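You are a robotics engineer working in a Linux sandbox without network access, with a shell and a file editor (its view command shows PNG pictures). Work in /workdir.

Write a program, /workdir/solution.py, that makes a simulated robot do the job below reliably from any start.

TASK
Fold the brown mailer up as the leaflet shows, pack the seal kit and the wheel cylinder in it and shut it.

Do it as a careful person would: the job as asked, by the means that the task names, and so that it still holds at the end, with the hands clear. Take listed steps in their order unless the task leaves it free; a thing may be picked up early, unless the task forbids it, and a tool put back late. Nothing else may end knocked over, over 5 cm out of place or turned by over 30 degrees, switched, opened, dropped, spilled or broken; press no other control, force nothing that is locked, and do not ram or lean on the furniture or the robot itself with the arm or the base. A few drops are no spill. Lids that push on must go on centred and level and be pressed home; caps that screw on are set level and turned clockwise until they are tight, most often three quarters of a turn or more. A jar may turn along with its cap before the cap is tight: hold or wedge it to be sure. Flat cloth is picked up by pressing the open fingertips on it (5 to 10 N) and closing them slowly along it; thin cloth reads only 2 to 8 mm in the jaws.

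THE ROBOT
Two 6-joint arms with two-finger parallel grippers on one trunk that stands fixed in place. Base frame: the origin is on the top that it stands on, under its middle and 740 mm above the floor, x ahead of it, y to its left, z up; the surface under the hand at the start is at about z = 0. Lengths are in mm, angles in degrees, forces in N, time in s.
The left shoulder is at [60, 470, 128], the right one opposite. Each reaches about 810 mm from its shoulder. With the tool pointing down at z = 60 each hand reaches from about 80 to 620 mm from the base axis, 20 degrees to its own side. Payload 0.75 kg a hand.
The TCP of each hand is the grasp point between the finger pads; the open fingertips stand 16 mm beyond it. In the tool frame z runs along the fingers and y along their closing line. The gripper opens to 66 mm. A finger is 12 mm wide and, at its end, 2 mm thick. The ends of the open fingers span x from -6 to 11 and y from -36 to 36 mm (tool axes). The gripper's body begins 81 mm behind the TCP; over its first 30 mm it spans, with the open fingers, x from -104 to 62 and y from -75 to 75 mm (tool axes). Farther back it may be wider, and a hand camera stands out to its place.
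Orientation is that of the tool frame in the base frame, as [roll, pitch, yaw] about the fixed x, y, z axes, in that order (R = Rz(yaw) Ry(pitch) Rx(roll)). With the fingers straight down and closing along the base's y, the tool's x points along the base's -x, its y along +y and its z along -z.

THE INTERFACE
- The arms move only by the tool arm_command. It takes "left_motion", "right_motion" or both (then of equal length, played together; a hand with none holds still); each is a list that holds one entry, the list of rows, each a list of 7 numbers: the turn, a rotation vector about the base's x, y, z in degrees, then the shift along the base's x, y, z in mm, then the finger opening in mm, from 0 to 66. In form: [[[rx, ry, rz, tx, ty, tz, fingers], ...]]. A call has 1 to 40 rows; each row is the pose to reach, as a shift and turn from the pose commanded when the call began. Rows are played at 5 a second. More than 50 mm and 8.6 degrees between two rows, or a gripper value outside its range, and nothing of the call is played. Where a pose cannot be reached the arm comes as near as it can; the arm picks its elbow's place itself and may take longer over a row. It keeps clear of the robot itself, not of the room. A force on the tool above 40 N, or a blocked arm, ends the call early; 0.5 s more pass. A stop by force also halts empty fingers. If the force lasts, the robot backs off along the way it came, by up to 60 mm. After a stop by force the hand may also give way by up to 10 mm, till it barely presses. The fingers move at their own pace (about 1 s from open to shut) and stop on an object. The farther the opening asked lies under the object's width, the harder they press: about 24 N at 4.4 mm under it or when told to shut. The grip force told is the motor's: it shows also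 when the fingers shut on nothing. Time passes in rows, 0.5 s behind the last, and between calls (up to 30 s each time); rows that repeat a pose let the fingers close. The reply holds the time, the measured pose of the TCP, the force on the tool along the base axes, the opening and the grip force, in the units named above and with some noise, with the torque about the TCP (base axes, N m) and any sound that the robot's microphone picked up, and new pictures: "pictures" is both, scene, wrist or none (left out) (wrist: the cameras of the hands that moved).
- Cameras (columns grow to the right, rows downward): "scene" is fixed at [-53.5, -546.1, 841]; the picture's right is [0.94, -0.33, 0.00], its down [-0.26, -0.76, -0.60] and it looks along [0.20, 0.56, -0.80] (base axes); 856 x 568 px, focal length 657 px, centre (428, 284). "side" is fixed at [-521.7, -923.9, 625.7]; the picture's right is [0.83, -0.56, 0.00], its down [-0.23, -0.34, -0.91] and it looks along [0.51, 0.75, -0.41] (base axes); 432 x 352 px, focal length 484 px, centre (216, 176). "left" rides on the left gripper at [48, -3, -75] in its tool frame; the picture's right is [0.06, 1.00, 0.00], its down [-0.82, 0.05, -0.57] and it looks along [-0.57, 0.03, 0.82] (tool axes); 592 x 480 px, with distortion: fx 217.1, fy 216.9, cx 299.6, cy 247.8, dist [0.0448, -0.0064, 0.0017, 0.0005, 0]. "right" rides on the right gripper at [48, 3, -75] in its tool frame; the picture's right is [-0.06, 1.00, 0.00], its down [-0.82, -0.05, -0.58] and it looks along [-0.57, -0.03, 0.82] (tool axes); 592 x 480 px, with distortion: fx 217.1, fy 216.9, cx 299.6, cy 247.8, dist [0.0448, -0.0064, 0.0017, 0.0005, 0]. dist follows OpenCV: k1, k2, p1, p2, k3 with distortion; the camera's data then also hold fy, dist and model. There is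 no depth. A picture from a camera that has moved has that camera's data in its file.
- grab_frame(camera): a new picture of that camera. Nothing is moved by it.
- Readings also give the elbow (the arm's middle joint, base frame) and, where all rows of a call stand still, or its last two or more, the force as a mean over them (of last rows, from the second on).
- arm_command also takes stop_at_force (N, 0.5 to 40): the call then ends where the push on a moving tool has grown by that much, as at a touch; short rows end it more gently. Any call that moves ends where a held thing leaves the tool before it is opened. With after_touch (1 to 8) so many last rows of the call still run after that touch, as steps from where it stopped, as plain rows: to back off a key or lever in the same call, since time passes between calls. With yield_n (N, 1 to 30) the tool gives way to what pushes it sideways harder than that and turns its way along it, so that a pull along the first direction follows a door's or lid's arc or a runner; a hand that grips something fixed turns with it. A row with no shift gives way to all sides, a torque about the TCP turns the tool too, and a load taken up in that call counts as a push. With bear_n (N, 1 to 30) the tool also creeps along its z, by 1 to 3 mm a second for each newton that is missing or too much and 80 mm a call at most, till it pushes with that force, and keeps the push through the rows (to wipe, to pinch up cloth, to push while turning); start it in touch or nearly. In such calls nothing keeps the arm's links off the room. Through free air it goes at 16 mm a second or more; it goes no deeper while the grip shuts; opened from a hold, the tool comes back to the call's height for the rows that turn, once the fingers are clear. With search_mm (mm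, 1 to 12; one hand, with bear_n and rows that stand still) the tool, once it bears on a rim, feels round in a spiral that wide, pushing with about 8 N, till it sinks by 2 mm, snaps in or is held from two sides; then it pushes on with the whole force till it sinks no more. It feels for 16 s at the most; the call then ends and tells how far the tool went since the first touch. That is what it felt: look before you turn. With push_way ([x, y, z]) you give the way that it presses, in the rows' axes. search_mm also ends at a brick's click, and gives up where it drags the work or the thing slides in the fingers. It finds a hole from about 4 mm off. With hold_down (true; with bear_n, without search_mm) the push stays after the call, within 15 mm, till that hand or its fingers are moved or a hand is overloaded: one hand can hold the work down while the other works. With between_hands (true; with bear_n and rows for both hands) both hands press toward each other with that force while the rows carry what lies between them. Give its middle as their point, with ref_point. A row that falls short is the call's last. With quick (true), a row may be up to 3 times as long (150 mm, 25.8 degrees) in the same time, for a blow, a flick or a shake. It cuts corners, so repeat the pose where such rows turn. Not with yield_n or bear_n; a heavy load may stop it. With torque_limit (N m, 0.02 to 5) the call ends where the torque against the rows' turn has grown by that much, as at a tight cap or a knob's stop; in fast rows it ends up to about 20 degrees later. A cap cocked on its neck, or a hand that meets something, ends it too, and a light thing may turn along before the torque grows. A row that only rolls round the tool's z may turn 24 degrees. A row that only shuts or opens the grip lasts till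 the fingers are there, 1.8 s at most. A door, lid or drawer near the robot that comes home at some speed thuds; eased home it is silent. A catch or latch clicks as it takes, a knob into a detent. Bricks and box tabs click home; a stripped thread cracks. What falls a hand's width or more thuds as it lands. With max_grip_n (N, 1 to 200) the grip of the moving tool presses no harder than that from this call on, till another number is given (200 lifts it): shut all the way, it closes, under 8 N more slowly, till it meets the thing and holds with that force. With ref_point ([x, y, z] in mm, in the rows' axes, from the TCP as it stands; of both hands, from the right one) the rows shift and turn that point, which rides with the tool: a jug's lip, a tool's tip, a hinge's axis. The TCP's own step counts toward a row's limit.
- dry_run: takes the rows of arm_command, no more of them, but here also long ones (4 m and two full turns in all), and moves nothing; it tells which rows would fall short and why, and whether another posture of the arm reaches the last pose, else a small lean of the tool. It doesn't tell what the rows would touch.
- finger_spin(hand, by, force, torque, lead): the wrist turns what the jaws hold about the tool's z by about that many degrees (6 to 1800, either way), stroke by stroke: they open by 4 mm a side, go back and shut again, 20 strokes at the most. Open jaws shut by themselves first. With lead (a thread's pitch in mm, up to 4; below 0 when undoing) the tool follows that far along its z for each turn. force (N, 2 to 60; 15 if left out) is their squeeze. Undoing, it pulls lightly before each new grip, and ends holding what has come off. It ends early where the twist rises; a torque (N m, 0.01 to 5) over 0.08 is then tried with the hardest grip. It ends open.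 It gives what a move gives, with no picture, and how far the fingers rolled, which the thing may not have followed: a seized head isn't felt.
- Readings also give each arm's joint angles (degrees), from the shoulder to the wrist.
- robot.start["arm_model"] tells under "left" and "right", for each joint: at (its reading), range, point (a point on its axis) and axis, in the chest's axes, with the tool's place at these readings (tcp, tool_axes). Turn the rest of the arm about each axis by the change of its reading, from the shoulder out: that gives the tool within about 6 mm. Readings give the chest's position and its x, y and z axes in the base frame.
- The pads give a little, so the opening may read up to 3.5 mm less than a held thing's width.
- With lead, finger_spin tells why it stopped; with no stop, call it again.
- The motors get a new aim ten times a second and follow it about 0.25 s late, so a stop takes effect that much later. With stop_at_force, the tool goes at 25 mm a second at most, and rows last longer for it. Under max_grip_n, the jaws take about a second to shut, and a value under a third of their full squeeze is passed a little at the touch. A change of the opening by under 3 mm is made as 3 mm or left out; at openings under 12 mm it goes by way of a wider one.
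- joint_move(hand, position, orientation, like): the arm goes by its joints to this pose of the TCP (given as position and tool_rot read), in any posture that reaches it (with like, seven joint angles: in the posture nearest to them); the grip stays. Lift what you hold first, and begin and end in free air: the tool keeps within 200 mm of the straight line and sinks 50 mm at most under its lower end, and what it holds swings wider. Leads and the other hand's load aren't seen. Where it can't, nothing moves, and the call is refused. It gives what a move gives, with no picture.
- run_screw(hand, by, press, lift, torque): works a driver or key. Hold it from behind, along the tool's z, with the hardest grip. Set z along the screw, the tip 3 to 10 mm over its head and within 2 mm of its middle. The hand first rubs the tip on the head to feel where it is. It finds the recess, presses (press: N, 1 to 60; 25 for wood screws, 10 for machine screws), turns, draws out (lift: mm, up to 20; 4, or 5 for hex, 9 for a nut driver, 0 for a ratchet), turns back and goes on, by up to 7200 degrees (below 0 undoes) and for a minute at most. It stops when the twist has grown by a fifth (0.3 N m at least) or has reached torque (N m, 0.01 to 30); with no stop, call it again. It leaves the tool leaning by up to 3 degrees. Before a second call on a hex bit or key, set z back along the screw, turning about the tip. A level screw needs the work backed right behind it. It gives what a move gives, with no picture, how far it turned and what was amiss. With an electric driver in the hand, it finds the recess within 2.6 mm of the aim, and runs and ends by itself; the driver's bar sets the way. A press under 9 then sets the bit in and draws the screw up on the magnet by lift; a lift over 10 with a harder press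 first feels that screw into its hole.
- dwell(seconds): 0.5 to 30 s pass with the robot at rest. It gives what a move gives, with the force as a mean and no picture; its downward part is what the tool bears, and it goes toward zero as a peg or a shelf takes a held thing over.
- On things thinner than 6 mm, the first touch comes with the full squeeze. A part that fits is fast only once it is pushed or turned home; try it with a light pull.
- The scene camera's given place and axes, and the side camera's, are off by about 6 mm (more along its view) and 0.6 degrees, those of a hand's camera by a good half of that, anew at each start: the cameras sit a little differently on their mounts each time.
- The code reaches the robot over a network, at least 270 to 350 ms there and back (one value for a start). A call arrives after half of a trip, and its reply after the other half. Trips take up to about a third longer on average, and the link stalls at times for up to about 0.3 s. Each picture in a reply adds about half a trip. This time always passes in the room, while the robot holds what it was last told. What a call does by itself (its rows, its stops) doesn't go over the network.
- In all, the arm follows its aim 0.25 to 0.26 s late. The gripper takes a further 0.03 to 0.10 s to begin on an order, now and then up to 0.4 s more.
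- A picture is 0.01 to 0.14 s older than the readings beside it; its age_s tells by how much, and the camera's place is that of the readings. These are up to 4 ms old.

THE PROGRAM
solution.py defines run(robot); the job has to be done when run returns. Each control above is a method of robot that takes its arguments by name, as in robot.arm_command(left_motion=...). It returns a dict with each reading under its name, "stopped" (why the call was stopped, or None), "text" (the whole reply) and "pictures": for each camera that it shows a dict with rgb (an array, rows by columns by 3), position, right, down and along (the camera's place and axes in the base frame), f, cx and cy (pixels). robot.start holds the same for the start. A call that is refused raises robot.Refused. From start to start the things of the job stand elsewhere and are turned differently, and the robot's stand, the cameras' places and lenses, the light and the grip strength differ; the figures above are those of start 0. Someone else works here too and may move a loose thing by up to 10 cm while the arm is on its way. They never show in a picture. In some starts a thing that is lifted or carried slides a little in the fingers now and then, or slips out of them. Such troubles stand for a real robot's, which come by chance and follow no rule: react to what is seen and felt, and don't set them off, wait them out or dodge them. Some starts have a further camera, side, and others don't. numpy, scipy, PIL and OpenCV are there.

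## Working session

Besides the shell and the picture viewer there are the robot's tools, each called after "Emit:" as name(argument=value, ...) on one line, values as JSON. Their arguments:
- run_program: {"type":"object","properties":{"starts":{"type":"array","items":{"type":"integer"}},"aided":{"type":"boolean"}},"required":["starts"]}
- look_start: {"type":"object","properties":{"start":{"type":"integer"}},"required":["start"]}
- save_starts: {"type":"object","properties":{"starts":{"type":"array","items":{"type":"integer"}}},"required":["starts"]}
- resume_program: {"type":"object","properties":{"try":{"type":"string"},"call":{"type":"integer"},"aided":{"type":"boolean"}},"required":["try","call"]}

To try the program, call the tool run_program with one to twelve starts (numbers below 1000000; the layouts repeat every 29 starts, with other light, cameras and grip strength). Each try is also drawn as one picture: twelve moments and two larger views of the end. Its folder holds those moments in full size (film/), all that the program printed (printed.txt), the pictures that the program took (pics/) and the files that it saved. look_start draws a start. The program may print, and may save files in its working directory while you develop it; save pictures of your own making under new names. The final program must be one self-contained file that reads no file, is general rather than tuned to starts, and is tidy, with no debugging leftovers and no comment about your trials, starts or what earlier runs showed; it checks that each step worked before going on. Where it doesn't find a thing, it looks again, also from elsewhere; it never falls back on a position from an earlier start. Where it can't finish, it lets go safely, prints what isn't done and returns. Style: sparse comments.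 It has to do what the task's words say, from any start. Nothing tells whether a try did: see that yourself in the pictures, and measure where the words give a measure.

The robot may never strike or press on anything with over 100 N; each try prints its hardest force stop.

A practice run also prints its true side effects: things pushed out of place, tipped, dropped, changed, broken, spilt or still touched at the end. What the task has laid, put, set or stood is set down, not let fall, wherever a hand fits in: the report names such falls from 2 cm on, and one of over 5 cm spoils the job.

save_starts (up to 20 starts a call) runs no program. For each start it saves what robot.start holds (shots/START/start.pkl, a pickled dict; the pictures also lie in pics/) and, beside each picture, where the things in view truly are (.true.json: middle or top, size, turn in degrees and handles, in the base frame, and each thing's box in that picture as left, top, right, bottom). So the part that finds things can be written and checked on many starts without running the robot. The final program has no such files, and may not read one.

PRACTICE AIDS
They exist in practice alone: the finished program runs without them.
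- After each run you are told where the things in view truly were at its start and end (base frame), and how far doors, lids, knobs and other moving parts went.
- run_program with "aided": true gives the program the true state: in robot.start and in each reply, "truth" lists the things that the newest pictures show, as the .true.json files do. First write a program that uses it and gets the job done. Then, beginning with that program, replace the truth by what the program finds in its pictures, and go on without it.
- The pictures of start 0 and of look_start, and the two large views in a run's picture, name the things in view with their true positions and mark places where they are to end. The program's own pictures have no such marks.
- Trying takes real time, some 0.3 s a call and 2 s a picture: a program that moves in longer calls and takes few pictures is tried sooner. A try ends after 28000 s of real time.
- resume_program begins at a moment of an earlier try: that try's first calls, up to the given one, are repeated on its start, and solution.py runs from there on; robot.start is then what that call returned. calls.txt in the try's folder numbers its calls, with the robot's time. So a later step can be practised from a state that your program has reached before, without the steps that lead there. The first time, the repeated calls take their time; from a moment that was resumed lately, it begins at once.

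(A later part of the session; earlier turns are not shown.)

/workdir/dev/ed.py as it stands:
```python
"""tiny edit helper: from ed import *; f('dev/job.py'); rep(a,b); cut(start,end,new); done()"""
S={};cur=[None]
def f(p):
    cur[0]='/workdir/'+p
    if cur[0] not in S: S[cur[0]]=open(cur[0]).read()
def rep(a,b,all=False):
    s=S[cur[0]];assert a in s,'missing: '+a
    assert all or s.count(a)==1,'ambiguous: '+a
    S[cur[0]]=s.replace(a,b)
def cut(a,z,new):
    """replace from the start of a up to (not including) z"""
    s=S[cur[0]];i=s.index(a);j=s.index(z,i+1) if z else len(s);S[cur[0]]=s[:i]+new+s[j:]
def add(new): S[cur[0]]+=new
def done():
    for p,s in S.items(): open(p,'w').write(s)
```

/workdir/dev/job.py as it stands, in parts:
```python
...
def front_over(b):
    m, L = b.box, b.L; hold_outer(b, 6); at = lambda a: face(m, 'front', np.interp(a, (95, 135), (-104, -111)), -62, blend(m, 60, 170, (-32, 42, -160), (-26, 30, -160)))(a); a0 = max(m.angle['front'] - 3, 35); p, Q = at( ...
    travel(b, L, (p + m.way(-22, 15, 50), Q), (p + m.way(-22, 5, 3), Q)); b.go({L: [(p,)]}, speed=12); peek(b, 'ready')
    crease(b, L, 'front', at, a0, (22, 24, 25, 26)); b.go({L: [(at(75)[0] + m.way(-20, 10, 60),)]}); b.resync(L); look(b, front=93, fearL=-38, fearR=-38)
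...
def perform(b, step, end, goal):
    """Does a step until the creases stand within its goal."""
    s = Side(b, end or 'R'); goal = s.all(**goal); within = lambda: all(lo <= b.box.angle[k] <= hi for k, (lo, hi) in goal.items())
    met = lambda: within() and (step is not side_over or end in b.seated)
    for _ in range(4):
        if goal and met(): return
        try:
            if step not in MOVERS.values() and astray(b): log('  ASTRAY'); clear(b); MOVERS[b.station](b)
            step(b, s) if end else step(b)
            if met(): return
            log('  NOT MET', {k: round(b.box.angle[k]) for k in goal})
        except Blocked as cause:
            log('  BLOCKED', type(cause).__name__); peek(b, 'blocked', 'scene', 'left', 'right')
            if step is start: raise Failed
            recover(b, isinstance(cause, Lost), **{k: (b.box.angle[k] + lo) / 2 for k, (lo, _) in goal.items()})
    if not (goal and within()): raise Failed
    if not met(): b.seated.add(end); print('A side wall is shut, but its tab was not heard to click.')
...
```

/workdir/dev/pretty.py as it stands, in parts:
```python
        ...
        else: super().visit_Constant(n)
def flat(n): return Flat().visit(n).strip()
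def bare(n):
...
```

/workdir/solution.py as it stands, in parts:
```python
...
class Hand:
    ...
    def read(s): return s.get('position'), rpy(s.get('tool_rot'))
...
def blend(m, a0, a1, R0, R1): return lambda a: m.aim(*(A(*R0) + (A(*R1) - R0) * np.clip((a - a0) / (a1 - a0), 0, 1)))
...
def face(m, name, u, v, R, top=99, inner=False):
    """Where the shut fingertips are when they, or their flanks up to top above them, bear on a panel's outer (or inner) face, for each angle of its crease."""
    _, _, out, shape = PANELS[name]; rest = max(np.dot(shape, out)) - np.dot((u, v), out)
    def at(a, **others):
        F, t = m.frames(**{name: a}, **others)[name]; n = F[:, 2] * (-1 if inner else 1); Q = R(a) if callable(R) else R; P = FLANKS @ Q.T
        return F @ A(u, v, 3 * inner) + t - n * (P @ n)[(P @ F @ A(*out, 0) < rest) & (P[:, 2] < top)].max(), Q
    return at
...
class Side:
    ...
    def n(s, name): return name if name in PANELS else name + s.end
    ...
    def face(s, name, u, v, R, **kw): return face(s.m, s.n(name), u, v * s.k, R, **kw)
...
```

```bash
cd /workdir; python3 - <<'EOF'
s=open('dev/pretty.py').read()
s=s.replace("def flat(n):","""    def visit_Call(s, n):
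        if len(n.args) == 1 and not n.keywords and isinstance(n.args[0], ast.GeneratorExp): s.set_precedence(ast._Precedence.ATOM, n.func); s.traverse(n.func); s.traverse(n.args[0])
        else: super().visit_Call(n)
def flat(n):""")
open('dev/pretty.py','w').write(s)
EOF
cd dev; python3 - <<'EOF'
from ed import *
f('dev/job.py')
rep("at = lambda a: face(m, 'front', np.interp(a, (95, 135), (-104, -111)), -62, blend(m, 60, 170, (-32, 42, -160), (-26, 30, -160)))(a);","stance = blend(m, 60, 170, (-32, 42, -160), (-26, 30, -160)); at = lambda a: face(m, 'front', np.interp(a, (95, 135), (-104, -111)), -62, stance)(a);")
rep("            step(b, s) if end else step(b)\n","            if end: step(b, s)\n            else: step(b)\n")
done()
EOF
cd ..; ./fmt.py && python3 dev/eq.py solution.py 0 2 5 7; grep -nE "\b(log|show|peek|open|truth)\(" solution.py; grep -n "^ *#" solution.py; sed -n '/^def match_edges/,/^def refine/p' solution.py | head -70
```

```text
2627 lines, longest 120
0 504 f7430f34 
2 623 5868ae27 Stopped at pack. Not done: packing the wheel cylinder, shutting the lid
5 875 4a87a7a5 
7 522 cbbe775d 
566:        light = cv2.GaussianBlur(np.log(self.rgb.astype(np.float32) + 10), (0, 0), 0.6)
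19:# ---- Geometry ----
66:# ---- The mailer ----
148:# ---- The arms ----
489:# ---- Fitting the mailer to pictures ----
880:# ---- Keeping track of the mailer ----
1004:# ---- Finding the goods ----
1077:# ---- Moves ----
1264:# Poses of the mailer (x, y, yaw) from which the hands reach the back wall, the front wall, the right and the left side.
1325:# ---- Getting the blank ready ----
1327:# Poses (x, y, z, heading, tilt, roll) of the left and the right hand from which the blank is looked at.
1557:# Flap: a point on its crease, the heading from its edge to the crease, its length, the left hand's roll.
1620:# ---- Front and back wall ----
1763:# ---- Ears and side walls ----
2099:# ---- Packing ----
2103:# along: from a thing's middle to the grasp; tilt, lean: of the hand; v: its place across the tray.
2328:# ---- Shutting ----
2487:# ---- The job ----
2500:# Step, side, and the angles within which creases have to stand after it.
def match_edges(view, frames, reach):
    """Looks for each edge within reach (mm) of where it should be. Keeps in the view: panel, point, normal, offset
    along it, weight.
    """
    k, P, across, open_ = view.edges(frames)
    q = view.pixel(P)
    seen = np.isfinite(view.at(q[None])[0, :, 0]) if len(P) else np.zeros(0, bool)
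    k, P, across, open_, q = (x[seen] for x in (k, P, across, open_, q))
    view.found = None
    if len(P) < 3:
        return
    tangent = view.pixel(P + unit(np.cross(across, P - view.p))) - q
    n = unit(tangent[:, ::-1] * (1, -1))
    scale = ((view.pixel(P + across) - q) * n).sum(1)
    n *= np.sign(scale)[:, None]
    scale = np.clip(np.abs(scale), 0.7, 2)
    tap = 0.5 * np.maximum(scale, 1)
    t = np.arange(-2 * reach - 8, 2 * reach + 9.0)
    line = q[:, None] + (n * tap[:, None])[:, None] * t[:, None]
    c = sum(view.at(line + d * unit(tangent)[:, None] * scale[:, None, None]) for d in (-2, 0, 2)) / 3
    slope = np.hypot(*(c[:, 2:, :2] - c[:, :-2, :2]).transpose(2, 0, 1) * vec(1, 0.5)[:, None, None])
    slope = (slope[:, 5:-7] + 2 * slope[:, 6:-6] + slope[:, 7:-5]) / 4
    wide = (c[:, :-4] + c[:, 2:-2] + c[:, 4:]) / 3
    likeness = edginess(wide[:, :-12], wide[:, 12:], open_[:, None])
    peak = (slope[:, 1:-1] >= slope[:, :-2]) & (slope[:, 1:-1] > slope[:, 2:])
    off = t[8:-8] * tap[:, None]
    rate = np.nan_to_num(likeness * peak * np.sqrt(np.minimum(slope[:, 1:-1] / 0.25, 1)))
    best = (rate * np.exp(-0.6 * (off / scale[:, None] / reach) ** 2)).argmax(1)
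    i = np.arange(len(P))
    a, b, c = (slope[i, best + d] for d in range(3))
    off = off[i, best] + np.nan_to_num(tap * 0.5 * (a - c) / np.minimum(a - 2 * b + c, -1e-6))
    view.found = dict(
        k=k,
        at=np.einsum('nji,nj->ni', frames[0][k], P - frames[1][k]),
        n=n,
        goal=(q * n).sum(1) + off,
        w=np.clip(rate[i, best] / 0.3 - 0.15, 0, 1),
        scale=scale,
        clear=np.isfinite(likeness[:, likeness.shape[1] // 2]),
        open=open_,
    )


def solve(views, bends, tol, rounds=3):
    """Robust least squares for all unknowns that the views hang on. tol is the misfit, in mm, from which a point counts
    less.
    """
    views = [view for view in views if view.found]
    blocks = list(dict.fromkeys([bends] + [g for view in views for g in (view.place, view.rig, view.own)]))
    ends = np.cumsum([len(g.x) for g in blocks])
    cols = {g: np.arange(e - len(g.x), e) for g, e in zip(blocks, ends)}
    for _ in range(rounds):
        H = np.diag(np.concatenate([g.doubt ** (-2.0) for g in blocks]))
        rhs = H @ np.concatenate([g.mean - g.x for g in blocks])
        frames = {}
        for view in views:
            F = frames[view.place] = frames.get(view.place) or layout(view.place.x, bends.x)
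            found = view.found
            k = found['k']
            P = np.einsum('nij,nj->ni', F[0][k], found['at']) + F[1][k]
            q = view.pixel(P)
            along = (q * found['n']).sum(1)
            g = (
                (found['n'] @ view.M[:, :2].T - along[:, None] * view.M[:, 2])
                / np.maximum((P - view.p) @ view.M[:, 2:], 8)
                / found['scale'][:, None]
            )
            g = np.c_[g, np.cross(P, g)]
            creases = twists(np.einsum('kij,kj->ki', F[0], CREASE_WAY), np.einsum('kij,kj->ki', F[0], CREASE_AT) + F[1])
            J = np.c_[
```

Emit:
run_program(starts=[290,291,292,293,294,295,296,297,298,299,300,301])

```text
start 290: the program ran to its end; ended at 1259 s after 792 calls; force stops 0; side effects: none; picture: runs/095_start290/film.png
truly, at the start (base frame, mm): brown mailer middle [159.0, 145.0, 2.0], turned -79.0 degrees; seal kit middle [77.0, -302.0, 20.0], turned 164.0 degrees; brown mailer inside top [163.0, 146.0, 3.0], turned -79.0 degrees; wheel cylinder middle [104.0, -210.0, 25.0], turned 164.0 degrees; brown mailer right back ear middle [260.0, 55.0, 2.0], turned to 0.0 degrees (shut 90.0, open 0.0); brown mailer right lid wing middle [341.0, 77.0, 2.0], turned to 0.0 degrees (shut 90.0, open 0.0); brown mailer right outer wall middle [182.0, 26.0, 2.0], turned to -0.0 degrees (shut 90.0, open 0.0); brown mailer back wall middle [241.0, 161.0, 2.0], turned to -0.0 degrees (shut 90.0, open 0.0); brown mailer right wall top middle [188.0, -9.0, 2.0], turned to -0.0 degrees (shut 90.0, open 0.0); brown mailer lid middle [322.0, 177.0, 2.0], turned to -0.0 degrees (shut 90.0, open 0.0); brown mailer right inner wall middle [195.0, -43.0, 2.0], turned to -0.0 degrees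 (shut 90.0, open 0.0); blue shorts middle [346.0, -374.0, 33.0], its own corners (two of the hem, then the upper outer ends) [[337.0, -426.0, 1.0], [454.0, -421.0, 1.0], [468.0, -313.0, 3.0], [319.0, -286.0, 3.0]], the middle of its top edge [424.0, -357.0, 1.0], 18% lying open; brown mailer tuck flap middle [399.0, 191.0, 2.0], turned to -0.0 degrees (shut 90.0, open 0.0); brown mailer right front ear middle [98.0, 24.0, 2.0], turned to -0.0 degrees (shut 90.0, open 0.0); brown mailer left back ear middle [219.0, 266.0, 2.0], turned to 0.0 degrees (shut 90.0, open 0.0); brown mailer front wall middle [76.0, 129.0, 2.0], turned to 0.0 degrees (shut 90.0, open 0.0)
truly, at the end (base frame, mm): brown mailer middle [275.0, 63.0, 2.0], turned -90.0 degrees; seal kit middle [277.0, 41.0, 11.0], turned -180.0 degrees; brown mailer inside top [279.0, 63.0, 3.0], turned -90.0 degrees; wheel cylinder middle [280.0, 106.0, 16.0], turned 178.0 degrees; brown mailer left wall top middle [275.0, 149.0, 67.0], turned to 81.2 degrees (shut 90.0, open 0.0); brown mailer lid middle [275.0, 63.0, 64.0], turned to 91.3 degrees (shut 90.0, open 0.0); brown mailer left lid wing middle [277.0, 139.0, 41.0], turned to 94.1 degrees (shut 90.0, open 0.0); brown mailer left inner wall middle [275.0, 145.0, 36.0], turned to 98.1 degrees (shut 90.0, open 0.0); brown mailer left front ear middle [246.0, 149.0, 33.0], turned to 89.5 degrees (shut 90.0, open 0.0); brown mailer left outer wall middle [275.0, 152.0, 34.0], turned to 89.6 degrees (shut 90.0, open 0.0); goods board middle [90.0, -258.0, 6.0], turned 164.0 degrees; brown mailer front wall middle [223.0, 63.0, 34.0], turned to 89.2 degrees (shut 90.0, open 0.0); brown mailer tuck flap middle [226.0, 63.0, 33.0], turned to 88.4 degrees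 (shut 90.0, open 0.0); brown mailer right wall top middle [275.0, -22.0, 67.0], turned to 80.8 degrees (shut 90.0, open 0.0); blue shorts middle [346.0, -374.0, 33.0], its own corners (two of the hem, then the upper outer ends) [[337.0, -426.0, 1.0], [454.0, -421.0, 1.0], [468.0, -313.0, 3.0], [319.0, -286.0, 3.0]], the middle of its top edge [424.0, -357.0, 1.0], 18% lying open; brown mailer right outer wall middle [275.0, -25.0, 34.0], turned to 89.6 degrees (shut 90.0, open 0.0)
truly, parts that move: brown mailer right back ear turns from 90 (shut) to 0 (open) degrees: 0 at the start, -75.9 to 163 on the way, 89.5 at the end; brown mailer right lid wing turns from 90 (shut) to 0 (open) degrees: 0 at the start, -10.1 to 172 on the way, 94.3 at the end; brown mailer right outer wall turns from 90 (shut) to 0 (open) degrees: -0 at the start, -0.2 to 90.4 on the way, 89.6 at the end; brown mailer back wall turns from 90 (shut) to 0 (open) degrees: -0 at the start, -0.1 to 162.8 on the way, 91.2 at the end; brown mailer right wall top turns from 90 (shut) to 0 (open) degrees: -0 at the start, -1 to 98.2 on the way, 80.8 at the end; brown mailer lid turns from 90 (shut) to 0 (open) degrees: -0 at the start, -30.6 to 91.5 on the way, 91.3 at the end; brown mailer right inner wall turns from 90 (shut) to 0 (open) degrees: -0 at the start, -0 to 110.4 on the way, 98.4 at the end; brown mailer tuck flap turns from 90 (shut) to 0 (open) degrees: -0 at the start, -0 to 135.2 on the way, 88.4 at the end

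start 291: the program ran to its end; ended at 1274 s after 779 calls; force stops 0; side effects: none; picture: runs/095_start291/film.png
truly, at the start (base frame, mm): brown mailer middle [83.0, 192.0, 2.0], turned -51.0 degrees; seal kit middle [81.0, -169.0, 20.0], turned 28.0 degrees; brown mailer inside top [86.0, 195.0, 3.0], turned -51.0 degrees; wheel cylinder middle [125.0, -255.0, 25.0], turned 28.0 degrees; brown mailer right inner wall middle [203.0, 43.0, 2.0], turned to -0.0 degrees (shut 90.0, open 0.0); brown mailer right wall top middle [181.0, 70.0, 2.0], turned to -0.0 degrees (shut 90.0, open 0.0); brown mailer right outer wall middle [159.0, 98.0, 2.0], turned to -0.0 degrees (shut 90.0, open 0.0); brown mailer right back ear middle [215.0, 160.0, 2.0], turned to 0.0 degrees (shut 90.0, open 0.0); box leaflet middle [535.0, 75.0, 133.0], turned -100.0 degrees; brown mailer tuck flap middle [274.0, 346.0, 2.0], turned to -0.0 degrees (shut 90.0, open 0.0); brown mailer right front ear middle [86.0, 57.0, 2.0], turned to -0.0 degrees (shut 90.0, open 0.0); brown mailer right lid wing middle [276.0, 218.0, 2.0], turned to 0.0 degrees (shut 90.0, open 0.0); brown mailer lid middle [213.0, 296.0, 2.0], turned to -0.0 degrees (shut 90.0, open 0.0); goods board middle [102.0, -209.0, 6.0], turned 28.0 degrees; brown mailer back wall middle [149.0, 245.0, 2.0], turned to -0.0 degrees (shut 90.0, open 0.0); brown mailer left lid wing middle [149.0, 375.0, 2.0], turned to 0.0 degrees (shut 90.0, open 0.0)
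truly, at the end (base frame, mm): brown mailer middle [274.0, 65.0, 2.0], turned -90.0 degrees; seal kit middle [279.0, 44.0, 11.0], turned -179.0 degrees; brown mailer inside top [278.0, 65.0, 3.0], turned -90.0 degrees; wheel cylinder middle [274.0, 105.0, 16.0], turned 179.0 degrees; brown mailer left wall top middle [274.0, 150.0, 67.0], turned to 82.3 degrees (shut 90.0, open 0.0); brown mailer lid middle [274.0, 65.0, 64.0], turned to 91.4 degrees (shut 90.0, open 0.0); goods board middle [102.0, -209.0, 6.0], turned 28.0 degrees; brown mailer left lid wing middle [276.0, 140.0, 41.0], turned to 94.6 degrees (shut 90.0, open 0.0); brown mailer left inner wall middle [274.0, 147.0, 36.0], turned to 97.0 degrees (shut 90.0, open 0.0); brown mailer left front ear middle [245.0, 150.0, 33.0], turned to 89.5 degrees (shut 90.0, open 0.0); brown mailer left outer wall middle [274.0, 154.0, 34.0], turned to 89.6 degrees (shut 90.0, open 0.0); brown mailer front wall middle [222.0, 65.0, 34.0], turned to 89.2 degrees (shut 90.0, open 0.0); brown mailer tuck flap middle [225.0, 65.0, 33.0], turned to 88.2 degrees (shut 90.0, open 0.0); brown mailer left back ear middle [302.0, 150.0, 32.0], turned to 89.5 degrees (shut 90.0, open 0.0); brown mailer right wall top middle [274.0, -20.0, 67.0], turned to 82.3 degrees (shut 90.0, open 0.0); brown mailer back wall middle [325.0, 65.0, 34.0], turned to 91.2 degrees (shut 90.0, open 0.0)
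truly, parts that move: brown mailer right inner wall turns from 90 (shut) to 0 (open) degrees: -0 at the start, -0 to 109.5 on the way, 97 at the end; brown mailer right wall top turns from 90 (shut) to 0 (open) degrees: -0 at the start, -1.1 to 98.5 on the way, 82.3 at the end; brown mailer right outer wall turns from 90 (shut) to 0 (open) degrees: -0 at the start, -0.1 to 90.4 on the way, 89.6 at the end; brown mailer right back ear turns from 90 (shut) to 0 (open) degrees: 0 at the start, -77.4 to 163.5 on the way, 89.5 at the end; brown mailer tuck flap turns from 90 (shut) to 0 (open) degrees: -0 at the start, -0 to 133.6 on the way, 88.2 at the end; brown mailer right front ear turns from 90 (shut) to 0 (open) degrees: -0 at the start, -77.6 to 158.3 on the way, 89.5 at the end; brown mailer right lid wing turns from 90 (shut) to 0 (open) degrees: 0 at the start, -11.5 to 172 on the way, 94.1 at the end; brown mailer lid turns from 90 (shut) to 0 (open) degrees: -0 at the start, -32.4 to 91.5 on the way, 91.4 at the end

start 292: the program ran to its end; ended at 1334 s after 862 calls; force stops 1, the hardest at 40 N; side effects: none; picture: runs/095_start292/film.png
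truly, at the start (base frame, mm): brown mailer middle [77.0, 198.0, 2.0], turned -110.0 degrees; seal kit middle [109.0, -222.0, 20.0], turned -90.0 degrees; brown mailer inside top [80.0, 197.0, 3.0], turned -110.0 degrees; wheel cylinder middle [13.0, -222.0, 25.0], turned -90.0 degrees; brown mailer right lid wing middle [199.0, 47.0, 2.0], turned to 0.0 degrees (shut 90.0, open 0.0); brown mailer tuck flap middle [307.0, 115.0, 2.0], turned to -0.0 degrees (shut 90.0, open 0.0); brown mailer lid middle [233.0, 142.0, 2.0], turned to -0.0 degrees (shut 90.0, open 0.0); box leaflet middle [489.0, 133.0, 133.0], turned -90.0 degrees; brown mailer right back ear middle [118.0, 69.0, 2.0], turned to 0.0 degrees (shut 90.0, open 0.0); brown mailer back wall middle [156.0, 170.0, 2.0], turned to -0.0 degrees (shut 90.0, open 0.0); brown mailer left lid wing middle [267.0, 237.0, 2.0], turned to 0.0 degrees (shut 90.0, open 0.0); brown mailer right outer wall middle [36.0, 85.0, 2.0], turned to -0.0 degrees (shut 90.0, open 0.0); goods board middle [64.0, -222.0, 6.0], turned -90.0 degrees; brown mailer left back ear middle [191.0, 272.0, 2.0], turned to 0.0 degrees (shut 90.0, open 0.0); blue shorts middle [296.0, -374.0, 33.0], its own corners (two of the hem, then the upper outer ends) [[287.0, -426.0, 1.0], [404.0, -421.0, 1.0], [418.0, -313.0, 3.0], [269.0, -286.0, 3.0]], the middle of its top edge [374.0, -357.0, 1.0], 18% lying open; brown mailer left inner wall middle [142.0, 379.0, 2.0], turned to -0.0 degrees (shut 90.0, open 0.0)
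truly, at the end (base frame, mm): brown mailer middle [274.0, 57.0, 2.0], turned -90.0 degrees; seal kit middle [276.0, 35.0, 11.0], turned 1.0 degrees; brown mailer inside top [278.0, 57.0, 3.0], turned -90.0 degrees; wheel cylinder middle [278.0, 87.0, 16.0], turned 1.0 degrees; brown mailer left wall top middle [274.0, 142.0, 67.0], turned to 82.6 degrees (shut 90.0, open 0.0); brown mailer lid middle [274.0, 57.0, 64.0], turned to 91.5 degrees (shut 90.0, open 0.0); brown mailer left lid wing middle [276.0, 132.0, 40.0], turned to 94.0 degrees (shut 90.0, open 0.0); blue shorts middle [296.0, -374.0, 33.0], its own corners (two of the hem, then the upper outer ends) [[287.0, -426.0, 1.0], [404.0, -421.0, 1.0], [418.0, -313.0, 3.0], [269.0, -286.0, 3.0]], the middle of its top edge [374.0, -357.0, 1.0], 18% lying open; brown mailer left inner wall middle [274.0, 138.0, 36.0], turned to 96.8 degrees (shut 90.0, open 0.0); brown mailer left front ear middle [245.0, 142.0, 33.0], turned to 89.5 degrees (shut 90.0, open 0.0); brown mailer left outer wall middle [274.0, 146.0, 34.0], turned to 89.6 degrees (shut 90.0, open 0.0); brown mailer front wall middle [222.0, 57.0, 34.0], turned to 89.2 degrees (shut 90.0, open 0.0); brown mailer tuck flap middle [225.0, 57.0, 33.0], turned to 88.1 degrees (shut 90.0, open 0.0); brown mailer right wall top middle [274.0, -28.0, 67.0], turned to 81.8 degrees (shut 90.0, open 0.0); brown mailer back wall middle [325.0, 57.0, 34.0], turned to 91.2 degrees (shut 90.0, open 0.0); brown mailer right outer wall middle [275.0, -31.0, 34.0], turned to 89.6 degrees (shut 90.0, open 0.0)
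truly, parts that move: brown mailer right lid wing turns from 90 (shut) to 0 (open) degrees: 0 at the start, -10.8 to 172 on the way, 93.8 at the end; brown mailer tuck flap turns from 90 (shut) to 0 (open) degrees: -0 at the start, -0 to 131.6 on the way, 88.1 at the end; brown mailer lid turns from 90 (shut) to 0 (open) degrees: -0 at the start, -31.9 to 91.5 on the way, 91.5 at the end; brown mailer right back ear turns from 90 (shut) to 0 (open) degrees: 0 at the start, -77.3 to 162.1 on the way, 89.5 at the end; brown mailer back wall turns from 90 (shut) to 0 (open) degrees: -0 at the start, -0.1 to 163 on the way, 91.2 at the end; brown mailer left lid wing turns from 90 (shut) to 0 (open) degrees: 0 at the start, -1.2 to 172 on the way, 94 at the end; brown mailer right outer wall turns from 90 (shut) to 0 (open) degrees: -0 at the start, -0.2 to 90.4 on the way, 89.6 at the end; brown mailer left back ear turns from 90 (shut) to 0 (open) degrees: 0 at the start, -77.3 to 162.1 on the way, 89.5 at the end

start 293: the program ran to its end; ended at 1272 s after 802 calls; force stops 1, the hardest at 40 N; side effects: none; picture: runs/095_start293/film.png
truly, at the start (base frame, mm): brown mailer middle [122.0, 178.0, 2.0], turned -113.0 degrees; seal kit middle [18.0, -189.0, 20.0], turned 84.0 degrees; brown mailer inside top [126.0, 176.0, 3.0], turned -113.0 degrees; wheel cylinder middle [114.0, -199.0, 25.0], turned 84.0 degrees; box leaflet middle [534.0, 172.0, 133.0], turned -111.0 degrees; brown mailer right lid wing middle [236.0, 20.0, 2.0], turned to 0.0 degrees (shut 90.0, open 0.0); brown mailer tuck flap middle [348.0, 82.0, 2.0], turned to -0.0 degrees (shut 90.0, open 0.0); brown mailer left lid wing middle [314.0, 206.0, 2.0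], turned to 0.0 degrees (shut 90.0, open 0.0); brown mailer lid middle [275.0, 113.0, 2.0], turned to -0.0 degrees (shut 90.0, open 0.0); brown mailer left back ear middle [240.0, 244.0, 2.0], turned to 0.0 degrees (shut 90.0, open 0.0); brown mailer right back ear middle [156.0, 46.0, 2.0], turned to 0.0 degrees (shut 90.0, open 0.0); brown mailer left inner wall middle [197.0, 354.0, 2.0], turned to -0.0 degrees (shut 90.0, open 0.0); brown mailer left wall top middle [183.0, 322.0, 2.0], turned to -0.0 degrees (shut 90.0, open 0.0); brown mailer left outer wall middle [169.0, 289.0, 2.0], turned to -0.0 degrees (shut 90.0, open 0.0); brown mailer back wall middle [200.0, 145.0, 2.0], turned to -0.0 degrees (shut 90.0, open 0.0); blue shorts middle [346.0, -374.0, 33.0], its own corners (two of the hem, then the upper outer ends) [[337.0, -426.0, 1.0], [454.0, -421.0, 1.0], [468.0, -313.0, 3.0], [319.0, -286.0, 3.0]], the middle of its top edge [424.0, -357.0, 1.0], 18% lying open
truly, at the end (base frame, mm): brown mailer middle [274.0, 52.0, 2.0], turned -92.0 degrees; seal kit middle [275.0, 29.0, 11.0], turned -1.0 degrees; brown mailer inside top [278.0, 52.0, 3.0], turned -92.0 degrees; wheel cylinder middle [282.0, 93.0, 16.0], turned 179.0 degrees; brown mailer left wall top middle [277.0, 138.0, 67.0], turned to 82.7 degrees (shut 90.0, open 0.0); brown mailer lid middle [275.0, 52.0, 64.0], turned to 91.5 degrees (shut 90.0, open 0.0); brown mailer left lid wing middle [278.0, 128.0, 40.0], turned to 94.1 degrees (shut 90.0, open 0.0); brown mailer left front ear middle [248.0, 138.0, 33.0], turned to 89.5 degrees (shut 90.0, open 0.0); brown mailer left inner wall middle [277.0, 134.0, 36.0], turned to 96.7 degrees (shut 90.0, open 0.0); brown mailer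 front wall middle [222.0, 54.0, 34.0], turned to 89.2 degrees (shut 90.0, open 0.0); brown mailer tuck flap middle [225.0, 54.0, 33.0], turned to 88.1 degrees (shut 90.0, open 0.0); brown mailer left outer wall middle [277.0, 141.0, 34.0], turned to 89.6 degrees (shut 90.0, open 0.0); brown mailer right wall top middle [272.0, -33.0, 67.0], turned to 82.1 degrees (shut 90.0, open 0.0); brown mailer left back ear middle [305.0, 137.0, 32.0], turned to 89.5 degrees (shut 90.0, open 0.0); blue shorts middle [346.0, -374.0, 33.0], its own corners (two of the hem, then the upper outer ends) [[337.0, -426.0, 1.0], [454.0, -421.0, 1.0], [468.0, -313.0, 3.0], [319.0, -286.0, 3.0]], the middle of its top edge [424.0, -357.0, 1.0], 18% lying open; goods board middle [63.0, -194.0, 6.0], turned 84.0 degrees
truly, parts that move: brown mailer right lid wing turns from 90 (shut) to 0 (open) degrees: 0 at the start, -12.1 to 172 on the way, 94 at the end; brown mailer tuck flap turns from 90 (shut) to 0 (open) degrees: -0 at the start, -0 to 130.4 on the way, 88.1 at the end; brown mailer left lid wing turns from 90 (shut) to 0 (open) degrees: 0 at the start, -1.3 to 172 on the way, 94.1 at the end; brown mailer lid turns from 90 (shut) to 0 (open) degrees: -0 at the start, -31.1 to 91.5 on the way, 91.5 at the end; brown mailer left back ear turns from 90 (shut) to 0 (open) degrees: 0 at the start, -77.5 to 161.5 on the way, 89.5 at the end; brown mailer right back ear turns from 90 (shut) to 0 (open) degrees: 0 at the start, -77.5 to 161.5 on the way, 89.5 at the end; brown mailer left inner wall turns from 90 (shut) to 0 (open) degrees: -0 at the start, -0 to 112.2 on the way, 96.7 at the end; brown mailer left wall top turns from 90 (shut) to 0 (open) degrees: -0 at the start,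 -0.2 to 99.4 on the way, 82.7 at the end

start 294: the program ran to its end; ended at 1286 s after 808 calls; force stops 0; side effects: none; picture: runs/095_start294/film.png
truly, at the start (base frame, mm): brown mailer middle [79.0, 165.0, 2.0], turned -76.0 degrees; seal kit middle [127.0, -276.0, 20.0], turned -163.0 degrees; brown mailer inside top [83.0, 166.0, 3.0], turned -76.0 degrees; wheel cylinder middle [99.0, -184.0, 25.0], turned -163.0 degrees; brown mailer tuck flap middle [316.0, 226.0, 2.0], turned to -0.0 degrees (shut 90.0, open 0.0); brown mailer lid middle [240.0, 206.0, 2.0], turned to -0.0 degrees (shut 90.0, open 0.0); brown mailer right lid wing middle [265.0, 108.0, 2.0], turned to 0.0 degrees (shut 90.0, open 0.0); box leaflet middle [537.0, 25.0, 133.0], turned -109.0 degrees; brown mailer left lid wing middle [215.0, 304.0, 2.0], turned to 0.0 degrees (shut 90.0, open 0.0); brown mailer back wall middle [161.0, 186.0, 2.0], turned to -0.0 degrees (shut 90.0, open 0.0); brown mailer right back ear middle [186.0, 81.0, 2.0], turned to 0.0 degrees (shut 90.0, open 0.0); brown mailer right inner wall middle [127.0, -21.0, 2.0], turned to -0.0 degrees (shut 90.0, open 0.0); brown mailer right wall top middle [118.0, 13.0, 2.0], turned to -0.0 degrees (shut 90.0, open 0.0); blue shorts middle [346.0, -374.0, 33.0], its own corners (two of the hem, then the upper outer ends) [[337.0, -426.0, 1.0], [454.0, -421.0, 1.0], [468.0, -313.0, 3.0], [319.0, -286.0, 3.0]], the middle of its top edge [424.0, -357.0, 1.0], 18% lying open; brown mailer left back ear middle [132.0, 290.0, 2.0], turned to 0.0 degrees (shut 90.0, open 0.0); goods board middle [114.0, -233.0, 6.0], turned -163.0 degrees
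truly, at the end (base frame, mm): brown mailer middle [278.0, 54.0, 2.0], turned -91.0 degrees; seal kit middle [282.0, 31.0, 11.0], turned -2.0 degrees; brown mailer inside top [282.0, 54.0, 3.0], turned -91.0 degrees; wheel cylinder middle [282.0, 83.0, 16.0], turned 0.0 degrees; brown mailer left wall top middle [279.0, 139.0, 67.0], turned to 80.1 degrees (shut 90.0, open 0.0); goods board middle [114.0, -233.0, 6.0], turned -163.0 degrees; brown mailer lid middle [278.0, 54.0, 64.0], turned to 91.5 degrees (shut 90.0, open 0.0); brown mailer left lid wing middle [280.0, 129.0, 40.0], turned to 94.1 degrees (shut 90.0, open 0.0); brown mailer left inner wall middle [279.0, 135.0, 36.0], turned to 99.1 degrees (shut 90.0, open 0.0); brown mailer left front ear middle [249.0, 139.0, 33.0], turned to 89.5 degrees (shut 90.0, open 0.0); brown mailer right wall top middle [277.0, -31.0, 67.0], turned to 81.4 degrees (shut 90.0, open 0.0); brown mailer left outer wall middle [279.0, 142.0, 34.0], turned to 89.7 degrees (shut 90.0, open 0.0); brown mailer front wall middle [226.0, 55.0, 34.0], turned to 89.2 degrees (shut 90.0, open 0.0); brown mailer tuck flap middle [229.0, 55.0, 33.0], turned to 88.1 degrees (shut 90.0, open 0.0); blue shorts middle [346.0, -374.0, 33.0], its own corners (two of the hem, then the upper outer ends) [[337.0, -426.0, 1.0], [454.0, -421.0, 1.0], [468.0, -313.0, 3.0], [319.0, -286.0, 3.0]], the middle of its top edge [424.0, -357.0, 1.0], 18% lying open; brown mailer left back ear middle [307.0, 139.0, 32.0], turned to 89.5 degrees (shut 90.0, open 0.0)
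truly, parts that move: brown mailer tuck flap turns from 90 (shut) to 0 (open) degrees: -0 at the start, -0 to 134.1 on the way, 88.1 at the end; brown mailer lid turns from 90 (shut) to 0 (open) degrees: -0 at the start, -32.7 to 91.5 on the way, 91.5 at the end; brown mailer right lid wing turns from 90 (shut) to 0 (open) degrees: 0 at the start, -11.1 to 172 on the way, 94.4 at the end; brown mailer left lid wing turns from 90 (shut) to 0 (open) degrees: 0 at the start, -1.4 to 172 on the way, 94.1 at the end; brown mailer back wall turns from 90 (shut) to 0 (open) degrees: -0 at the start, -0.1 to 163.1 on the way, 91.2 at the end; brown mailer right back ear turns from 90 (shut) to 0 (open) degrees: 0 at the start, -77.7 to 161.8 on the way, 89.5 at the end; brown mailer right inner wall turns from 90 (shut) to 0 (open) degrees: -0 at the start, -0 to 110.2 on the way, 97.9 at the end; brown mailer right wall top turns from 90 (shut) to 0 (open) degrees: -0 at the start, -0.9 to 98.5 on the way, 81.4 at the end

start 295: the program ran to its end; ended at 1193 s after 757 calls; force stops 0; side effects: none; picture: runs/095_start295/film.png
truly, at the start (base frame, mm): brown mailer middle [145.0, 133.0, 2.0], turned -62.0 degrees; seal kit middle [154.0, -167.0, 20.0], turned -58.0 degrees; brown mailer inside top [148.0, 134.0, 3.0], turned -62.0 degrees; wheel cylinder middle [73.0, -218.0, 25.0], turned -58.0 degrees; brown mailer right lid wing middle [339.0, 121.0, 2.0], turned to 0.0 degrees (shut 90.0, open 0.0); brown mailer right back ear middle [268.0, 76.0, 2.0], turned to 0.0 degrees (shut 90.0, open 0.0); brown mailer lid middle [292.0, 210.0, 2.0], turned to -0.0 degrees (shut 90.0, open 0.0); brown mailer right inner wall middle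 [234.0, -37.0, 2.0], turned to -0.0 degrees (shut 90.0, open 0.0); brown mailer back wall middle [219.0, 172.0, 2.0], turned to -0.0 degrees (shut 90.0, open 0.0); box leaflet middle [558.0, 53.0, 133.0], turned -97.0 degrees; brown mailer tuck flap middle [362.0, 247.0, 2.0], turned to -0.0 degrees (shut 90.0, open 0.0); brown mailer right wall top middle [218.0, -6.0, 2.0], turned to -0.0 degrees (shut 90.0, open 0.0); brown mailer right outer wall middle [201.0, 25.0, 2.0], turned to -0.0 degrees (shut 90.0, open 0.0); goods board middle [116.0, -191.0, 6.0], turned -58.0 degrees; brown mailer left lid wing middle [245.0, 299.0, 2.0], turned to 0.0 degrees (shut 90.0, open 0.0); brown mailer right front ear middle [122.0, -1.0, 2.0], turned to -0.0 degrees (shut 90.0, open 0.0)
truly, at the end (base frame, mm): brown mailer middle [279.0, 57.0, 2.0], turned -91.0 degrees; seal kit middle [281.0, 33.0, 11.0], turned -1.0 degrees; brown mailer inside top [283.0, 57.0, 3.0], turned -91.0 degrees; wheel cylinder middle [282.0, 86.0, 16.0], turned -1.0 degrees; brown mailer left wall top middle [280.0, 142.0, 67.0], turned to 82.7 degrees (shut 90.0, open 0.0); brown mailer lid middle [279.0, 57.0, 64.0], turned to 91.5 degrees (shut 90.0, open 0.0); goods board middle [116.0, -190.0, 6.0], turned -58.0 degrees; brown mailer left lid wing middle [282.0, 132.0, 40.0], turned to 94.0 degrees (shut 90.0, open 0.0); brown mailer left inner wall middle [280.0, 138.0, 36.0], turned to 96.6 degrees (shut 90.0, open 0.0); brown mailer left front ear middle [251.0, 142.0, 33.0], turned to 89.5 degrees (shut 90.0, open 0.0); brown mailer front wall middle [227.0, 57.0, 34.0], turned to 89.2 degrees (shut 90.0, open 0.0); brown mailer tuck flap middle [230.0, 57.0, 33.0], turned to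 88.1 degrees (shut 90.0, open 0.0); brown mailer left outer wall middle [280.0, 145.0, 34.0], turned to 89.6 degrees (shut 90.0, open 0.0); brown mailer right wall top middle [277.0, -29.0, 67.0], turned to 82.3 degrees (shut 90.0, open 0.0); brown mailer left back ear middle [308.0, 141.0, 32.0], turned to 89.5 degrees (shut 90.0, open 0.0); blue shorts middle [345.0, -374.0, 33.0], its own corners (two of the hem, then the upper outer ends) [[337.0, -426.0, 1.0], [454.0, -421.0, 1.0], [468.0, -313.0, 3.0], [319.0, -286.0, 3.0]], the middle of its top edge [424.0, -358.0, 1.0], 18% lying open
truly, parts that move: brown mailer right lid wing turns from 90 (shut) to 0 (open) degrees: 0 at the start, -13.1 to 172 on the way, 94.1 at the end; brown mailer right back ear turns from 90 (shut) to 0 (open) degrees: 0 at the start, -77.7 to 162.2 on the way, 89.5 at the end; brown mailer lid turns from 90 (shut) to 0 (open) degrees: -0 at the start, -30.6 to 91.5 on the way, 91.5 at the end; brown mailer right inner wall turns from 90 (shut) to 0 (open) degrees: -0 at the start, -0 to 109.4 on the way, 97 at the end; brown mailer back wall turns from 90 (shut) to 0 (open) degrees: -0 at the start, -0.1 to 163.2 on the way, 91.2 at the end; brown mailer tuck flap turns from 90 (shut) to 0 (open) degrees: -0 at the start, -0 to 130.9 on the way, 88.1 at the end; brown mailer right wall top turns from 90 (shut) to 0 (open) degrees: -0 at the start, -1.4 to 97.5 on the way, 82.3 at the end; brown mailer right outer wall turns from 90 (shut) to 0 (open) degrees: -0 at the start, -0.1 to 90.4 on the way, 89.6 at the end

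start 296: the program ran to its end; ended at 1280 s after 799 calls; force stops 0; side effects: none; picture: runs/095_start296/film.png
truly, at the start (base frame, mm): brown mailer middle [47.0, 202.0, 2.0], turned -77.0 degrees; seal kit middle [134.0, -272.0, 20.0], turned -115.0 degrees; brown mailer inside top [51.0, 203.0, 3.0], turned -77.0 degrees; wheel cylinder middle [47.0, -232.0, 25.0], turned -115.0 degrees; box leaflet middle [555.0, 134.0, 133.0], turned -79.0 degrees; brown mailer right lid wing middle [231.0, 141.0, 2.0], turned to 0.0 degrees (shut 90.0, open 0.0); brown mailer tuck flap middle [286.0, 257.0, 2.0], turned to -0.0 degrees (shut 90.0, open 0.0); brown mailer lid middle [209.0, 239.0, 2.0], turned to -0.0 degrees (shut 90.0, open 0.0); brown mailer right back ear middle [151.0, 116.0, 2.0], turned to 0.0 degrees (shut 90.0, open 0.0); brown mailer right inner wall middle [89.0, 15.0, 2.0], turned to -0.0 degrees (shut 90.0, open 0.0); brown mailer left lid wing middle [186.0, 337.0, 2.0], turned to 0.0 degrees (shut 90.0, open 0.0); brown mailer back wall middle [129.0, 221.0, 2.0], turned to -0.0 degrees (shut 90.0, open 0.0); brown mailer right wall top middle [82.0, 49.0, 2.0], turned to -0.0 degrees (shut 90.0, open 0.0); brown mailer right outer wall middle [74.0, 84.0, 2.0], turned to -0.0 degrees (shut 90.0, open 0.0); brown mailer left back ear middle [103.0, 325.0, 2.0], turned to 0.0 degrees (shut 90.0, open 0.0); blue shorts middle [345.0, -374.0, 33.0], its own corners (two of the hem, then the upper outer ends) [[337.0, -426.0, 1.0], [454.0, -421.0, 1.0], [468.0, -313.0, 3.0], [319.0, -286.0, 3.0]], the middle of its top edge [424.0, -358.0, 1.0], 18% lying open
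truly, at the end (base frame, mm): brown mailer middle [273.0, 52.0, 2.0], turned -89.0 degrees; seal kit middle [276.0, 28.0, 11.0], turned 1.0 degrees; brown mailer inside top [277.0, 52.0, 3.0], turned -89.0 degrees; wheel cylinder middle [279.0, 80.0, 16.0], turned 1.0 degrees; brown mailer left wall top middle [271.0, 137.0, 67.0], turned to 82.0 degrees (shut 90.0, open 0.0); brown mailer lid middle [273.0, 52.0, 64.0], turned to 91.5 degrees (shut 90.0, open 0.0); brown mailer left lid wing middle [273.0, 128.0, 40.0], turned to 93.8 degrees (shut 90.0, open 0.0); brown mailer left inner wall middle [271.0, 134.0, 36.0], turned to 97.3 degrees (shut 90.0, open 0.0); brown mailer left front ear middle [242.0, 137.0, 33.0], turned to 89.5 degrees (shut 90.0, open 0.0); brown mailer left outer wall middle [271.0, 141.0, 34.0], turned to 89.6 degrees (shut 90.0, open 0.0); goods board middle [93.0, -253.0, 6.0], turned -115.0 degrees; brown mailer front wall middle [221.0, 51.0, 34.0], turned to 89.2 degrees (shut 90.0, open 0.0); brown mailer tuck flap middle [224.0, 51.0, 33.0], turned to 88.1 degrees (shut 90.0, open 0.0); brown mailer right wall top middle [275.0, -33.0, 67.0], turned to 81.7 degrees (shut 90.0, open 0.0); brown mailer left back ear middle [299.0, 138.0, 32.0], turned to 89.5 degrees (shut 90.0, open 0.0); blue shorts middle [345.0, -374.0, 33.0], its own corners (two of the hem, then the upper outer ends) [[337.0, -426.0, 1.0], [454.0, -421.0, 1.0], [468.0, -313.0, 3.0], [319.0, -286.0, 3.0]], the middle of its top edge [424.0, -358.0, 1.0], 18% lying open
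truly, parts that move: brown mailer right lid wing turns from 90 (shut) to 0 (open) degrees: 0 at the start, -12.4 to 172 on the way, 94.3 at the end; brown mailer tuck flap turns from 90 (shut) to 0 (open) degrees: -0 at the start, -0 to 133.4 on the way, 88.1 at the end; brown mailer lid turns from 90 (shut) to 0 (open) degrees: -0 at the start, -32 to 91.5 on the way, 91.5 at the end; brown mailer right back ear turns from 90 (shut) to 0 (open) degrees: 0 at the start, -78.3 to 165.2 on the way, 89.5 at the end; brown mailer right inner wall turns from 90 (shut) to 0 (open) degrees: -0 at the start, -0 to 110.3 on the way, 97.6 at the end; brown mailer left lid wing turns from 90 (shut) to 0 (open) degrees: 0 at the start, -0.8 to 172 on the way, 93.8 at the end; brown mailer back wall turns from 90 (shut) to 0 (open) degrees: -0 at the start, -0.1 to 163.2 on the way, 91.2 at the end; brown mailer right wall top turns from 90 (shut) to 0 (open) degrees: -0 at the start, -1.3 to 98 on the way, 81.7 at the end

start 297: the program ran to its end; ended at 1393 s after 863 calls; force stops 1, the hardest at 40 N; side effects: none; picture: runs/095_start297/film.png
truly, at the start (base frame, mm): brown mailer middle [113.0, 189.0, 2.0], turned -106.0 degrees; seal kit middle [56.0, -274.0, 20.0], turned -164.0 degrees; brown mailer inside top [117.0, 188.0, 3.0], turned -106.0 degrees; wheel cylinder middle [29.0, -182.0, 25.0], turned -164.0 degrees; box leaflet middle [540.0, 3.0, 133.0], turned -82.0 degrees; brown mailer right lid wing middle [245.0, 46.0, 2.0], turned to 0.0 degrees (shut 90.0, open 0.0); brown mailer tuck flap middle [348.0, 122.0, 2.0], turned to -0.0 degrees (shut 90.0, open 0.0); brown mailer right back ear middle [163.0, 63.0, 2.0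], turned to 0.0 degrees (shut 90.0, open 0.0); brown mailer lid middle [273.0, 143.0, 2.0], turned to -0.0 degrees (shut 90.0, open 0.0); brown mailer left lid wing middle [300.0, 240.0, 2.0], turned to 0.0 degrees (shut 90.0, open 0.0); brown mailer left back ear middle [222.0, 270.0, 2.0], turned to 0.0 degrees (shut 90.0, open 0.0); brown mailer back wall middle [194.0, 166.0, 2.0], turned to -0.0 degrees (shut 90.0, open 0.0); blue shorts middle [296.0, -374.0, 33.0], its own corners (two of the hem, then the upper outer ends) [[287.0, -426.0, 1.0], [404.0, -421.0, 1.0], [418.0, -313.0, 3.0], [269.0, -286.0, 3.0]], the middle of its top edge [374.0, -357.0, 1.0], 18% lying open; brown mailer right inner wall middle [60.0, 4.0, 2.0], turned to -0.0 degrees (shut 90.0, open 0.0); brown mailer left outer wall middle [146.0, 305.0, 2.0], turned to -0.0 degrees (shut 90.0, open 0.0); brown mailer right wall top middle [70.0, 38.0, 2.0], turned to -0.0 degrees (shut 90.0, open 0.0)
truly, at the end (base frame, mm): brown mailer middle [284.0, 59.0, 2.0], turned -92.0 degrees; seal kit middle [285.0, 33.0, 11.0], turned -1.0 degrees; brown mailer inside top [288.0, 59.0, 3.0], turned -92.0 degrees; wheel cylinder middle [291.0, 98.0, 16.0], turned 180.0 degrees; brown mailer left wall top middle [286.0, 144.0, 67.0], turned to 86.0 degrees (shut 90.0, open 0.0); brown mailer lid middle [284.0, 59.0, 64.0], turned to 91.5 degrees (shut 90.0, open 0.0); blue shorts middle [296.0, -374.0, 33.0], its own corners (two of the hem, then the upper outer ends) [[287.0, -426.0, 1.0], [404.0, -421.0, 1.0], [418.0, -313.0, 3.0], [269.0, -286.0, 3.0]], the middle of its top edge [374.0, -357.0, 1.0], 18% lying open; brown mailer left lid wing middle [288.0, 134.0, 41.0], turned to 94.4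 degrees (shut 90.0, open 0.0); brown mailer left front ear middle [257.0, 145.0, 33.0], turned to 89.4 degrees (shut 90.0, open 0.0); brown mailer left inner wall middle [286.0, 140.0, 35.0], turned to 93.3 degrees (shut 90.0, open 0.0); brown mailer left outer wall middle [286.0, 147.0, 34.0], turned to 89.6 degrees (shut 90.0, open 0.0); brown mailer front wall middle [232.0, 61.0, 34.0], turned to 89.2 degrees (shut 90.0, open 0.0); brown mailer tuck flap middle [235.0, 60.0, 33.0], turned to 88.1 degrees (shut 90.0, open 0.0); brown mailer left back ear middle [315.0, 143.0, 32.0], turned to 89.5 degrees (shut 90.0, open 0.0); brown mailer right wall top middle [281.0, -26.0, 67.0], turned to 83.1 degrees (shut 90.0, open 0.0); brown mailer back wall middle [335.0, 57.0, 34.0], turned to 91.2 degrees (shut 90.0, open 0.0)
truly, parts that move: brown mailer right lid wing turns from 90 (shut) to 0 (open) degrees: 0 at the start, -13 to 172 on the way, 94.1 at the end; brown mailer tuck flap turns from 90 (shut) to 0 (open) degrees: -0 at the start, -0 to 127.8 on the way, 88.1 at the end; brown mailer right back ear turns from 90 (shut) to 0 (open) degrees: 0 at the start, -77.9 to 161 on the way, 89.5 at the end; brown mailer lid turns from 90 (shut) to 0 (open) degrees: -0 at the start, -28.6 to 91.5 on the way, 91.5 at the end; brown mailer left lid wing turns from 90 (shut) to 0 (open) degrees: 0 at the start, -0.9 to 172 on the way, 94.4 at the end; brown mailer left back ear turns from 90 (shut) to 0 (open) degrees: 0 at the start, -77.9 to 163 on the way, 89.5 at the end; brown mailer back wall turns from 90 (shut) to 0 (open) degrees: -0 at the start, -0.1 to 163.2 on the way, 91.2 at the end; brown mailer right inner wall turns from 90 (shut) to 0 (open) degrees: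 -0 at the start, -0 to 109.8 on the way, 96.2 at the end

start 298: the program ran to its end; ended at 1385 s after 851 calls; force stops 1, the hardest at 42 N; side effects: none; picture: runs/095_start298/film.png
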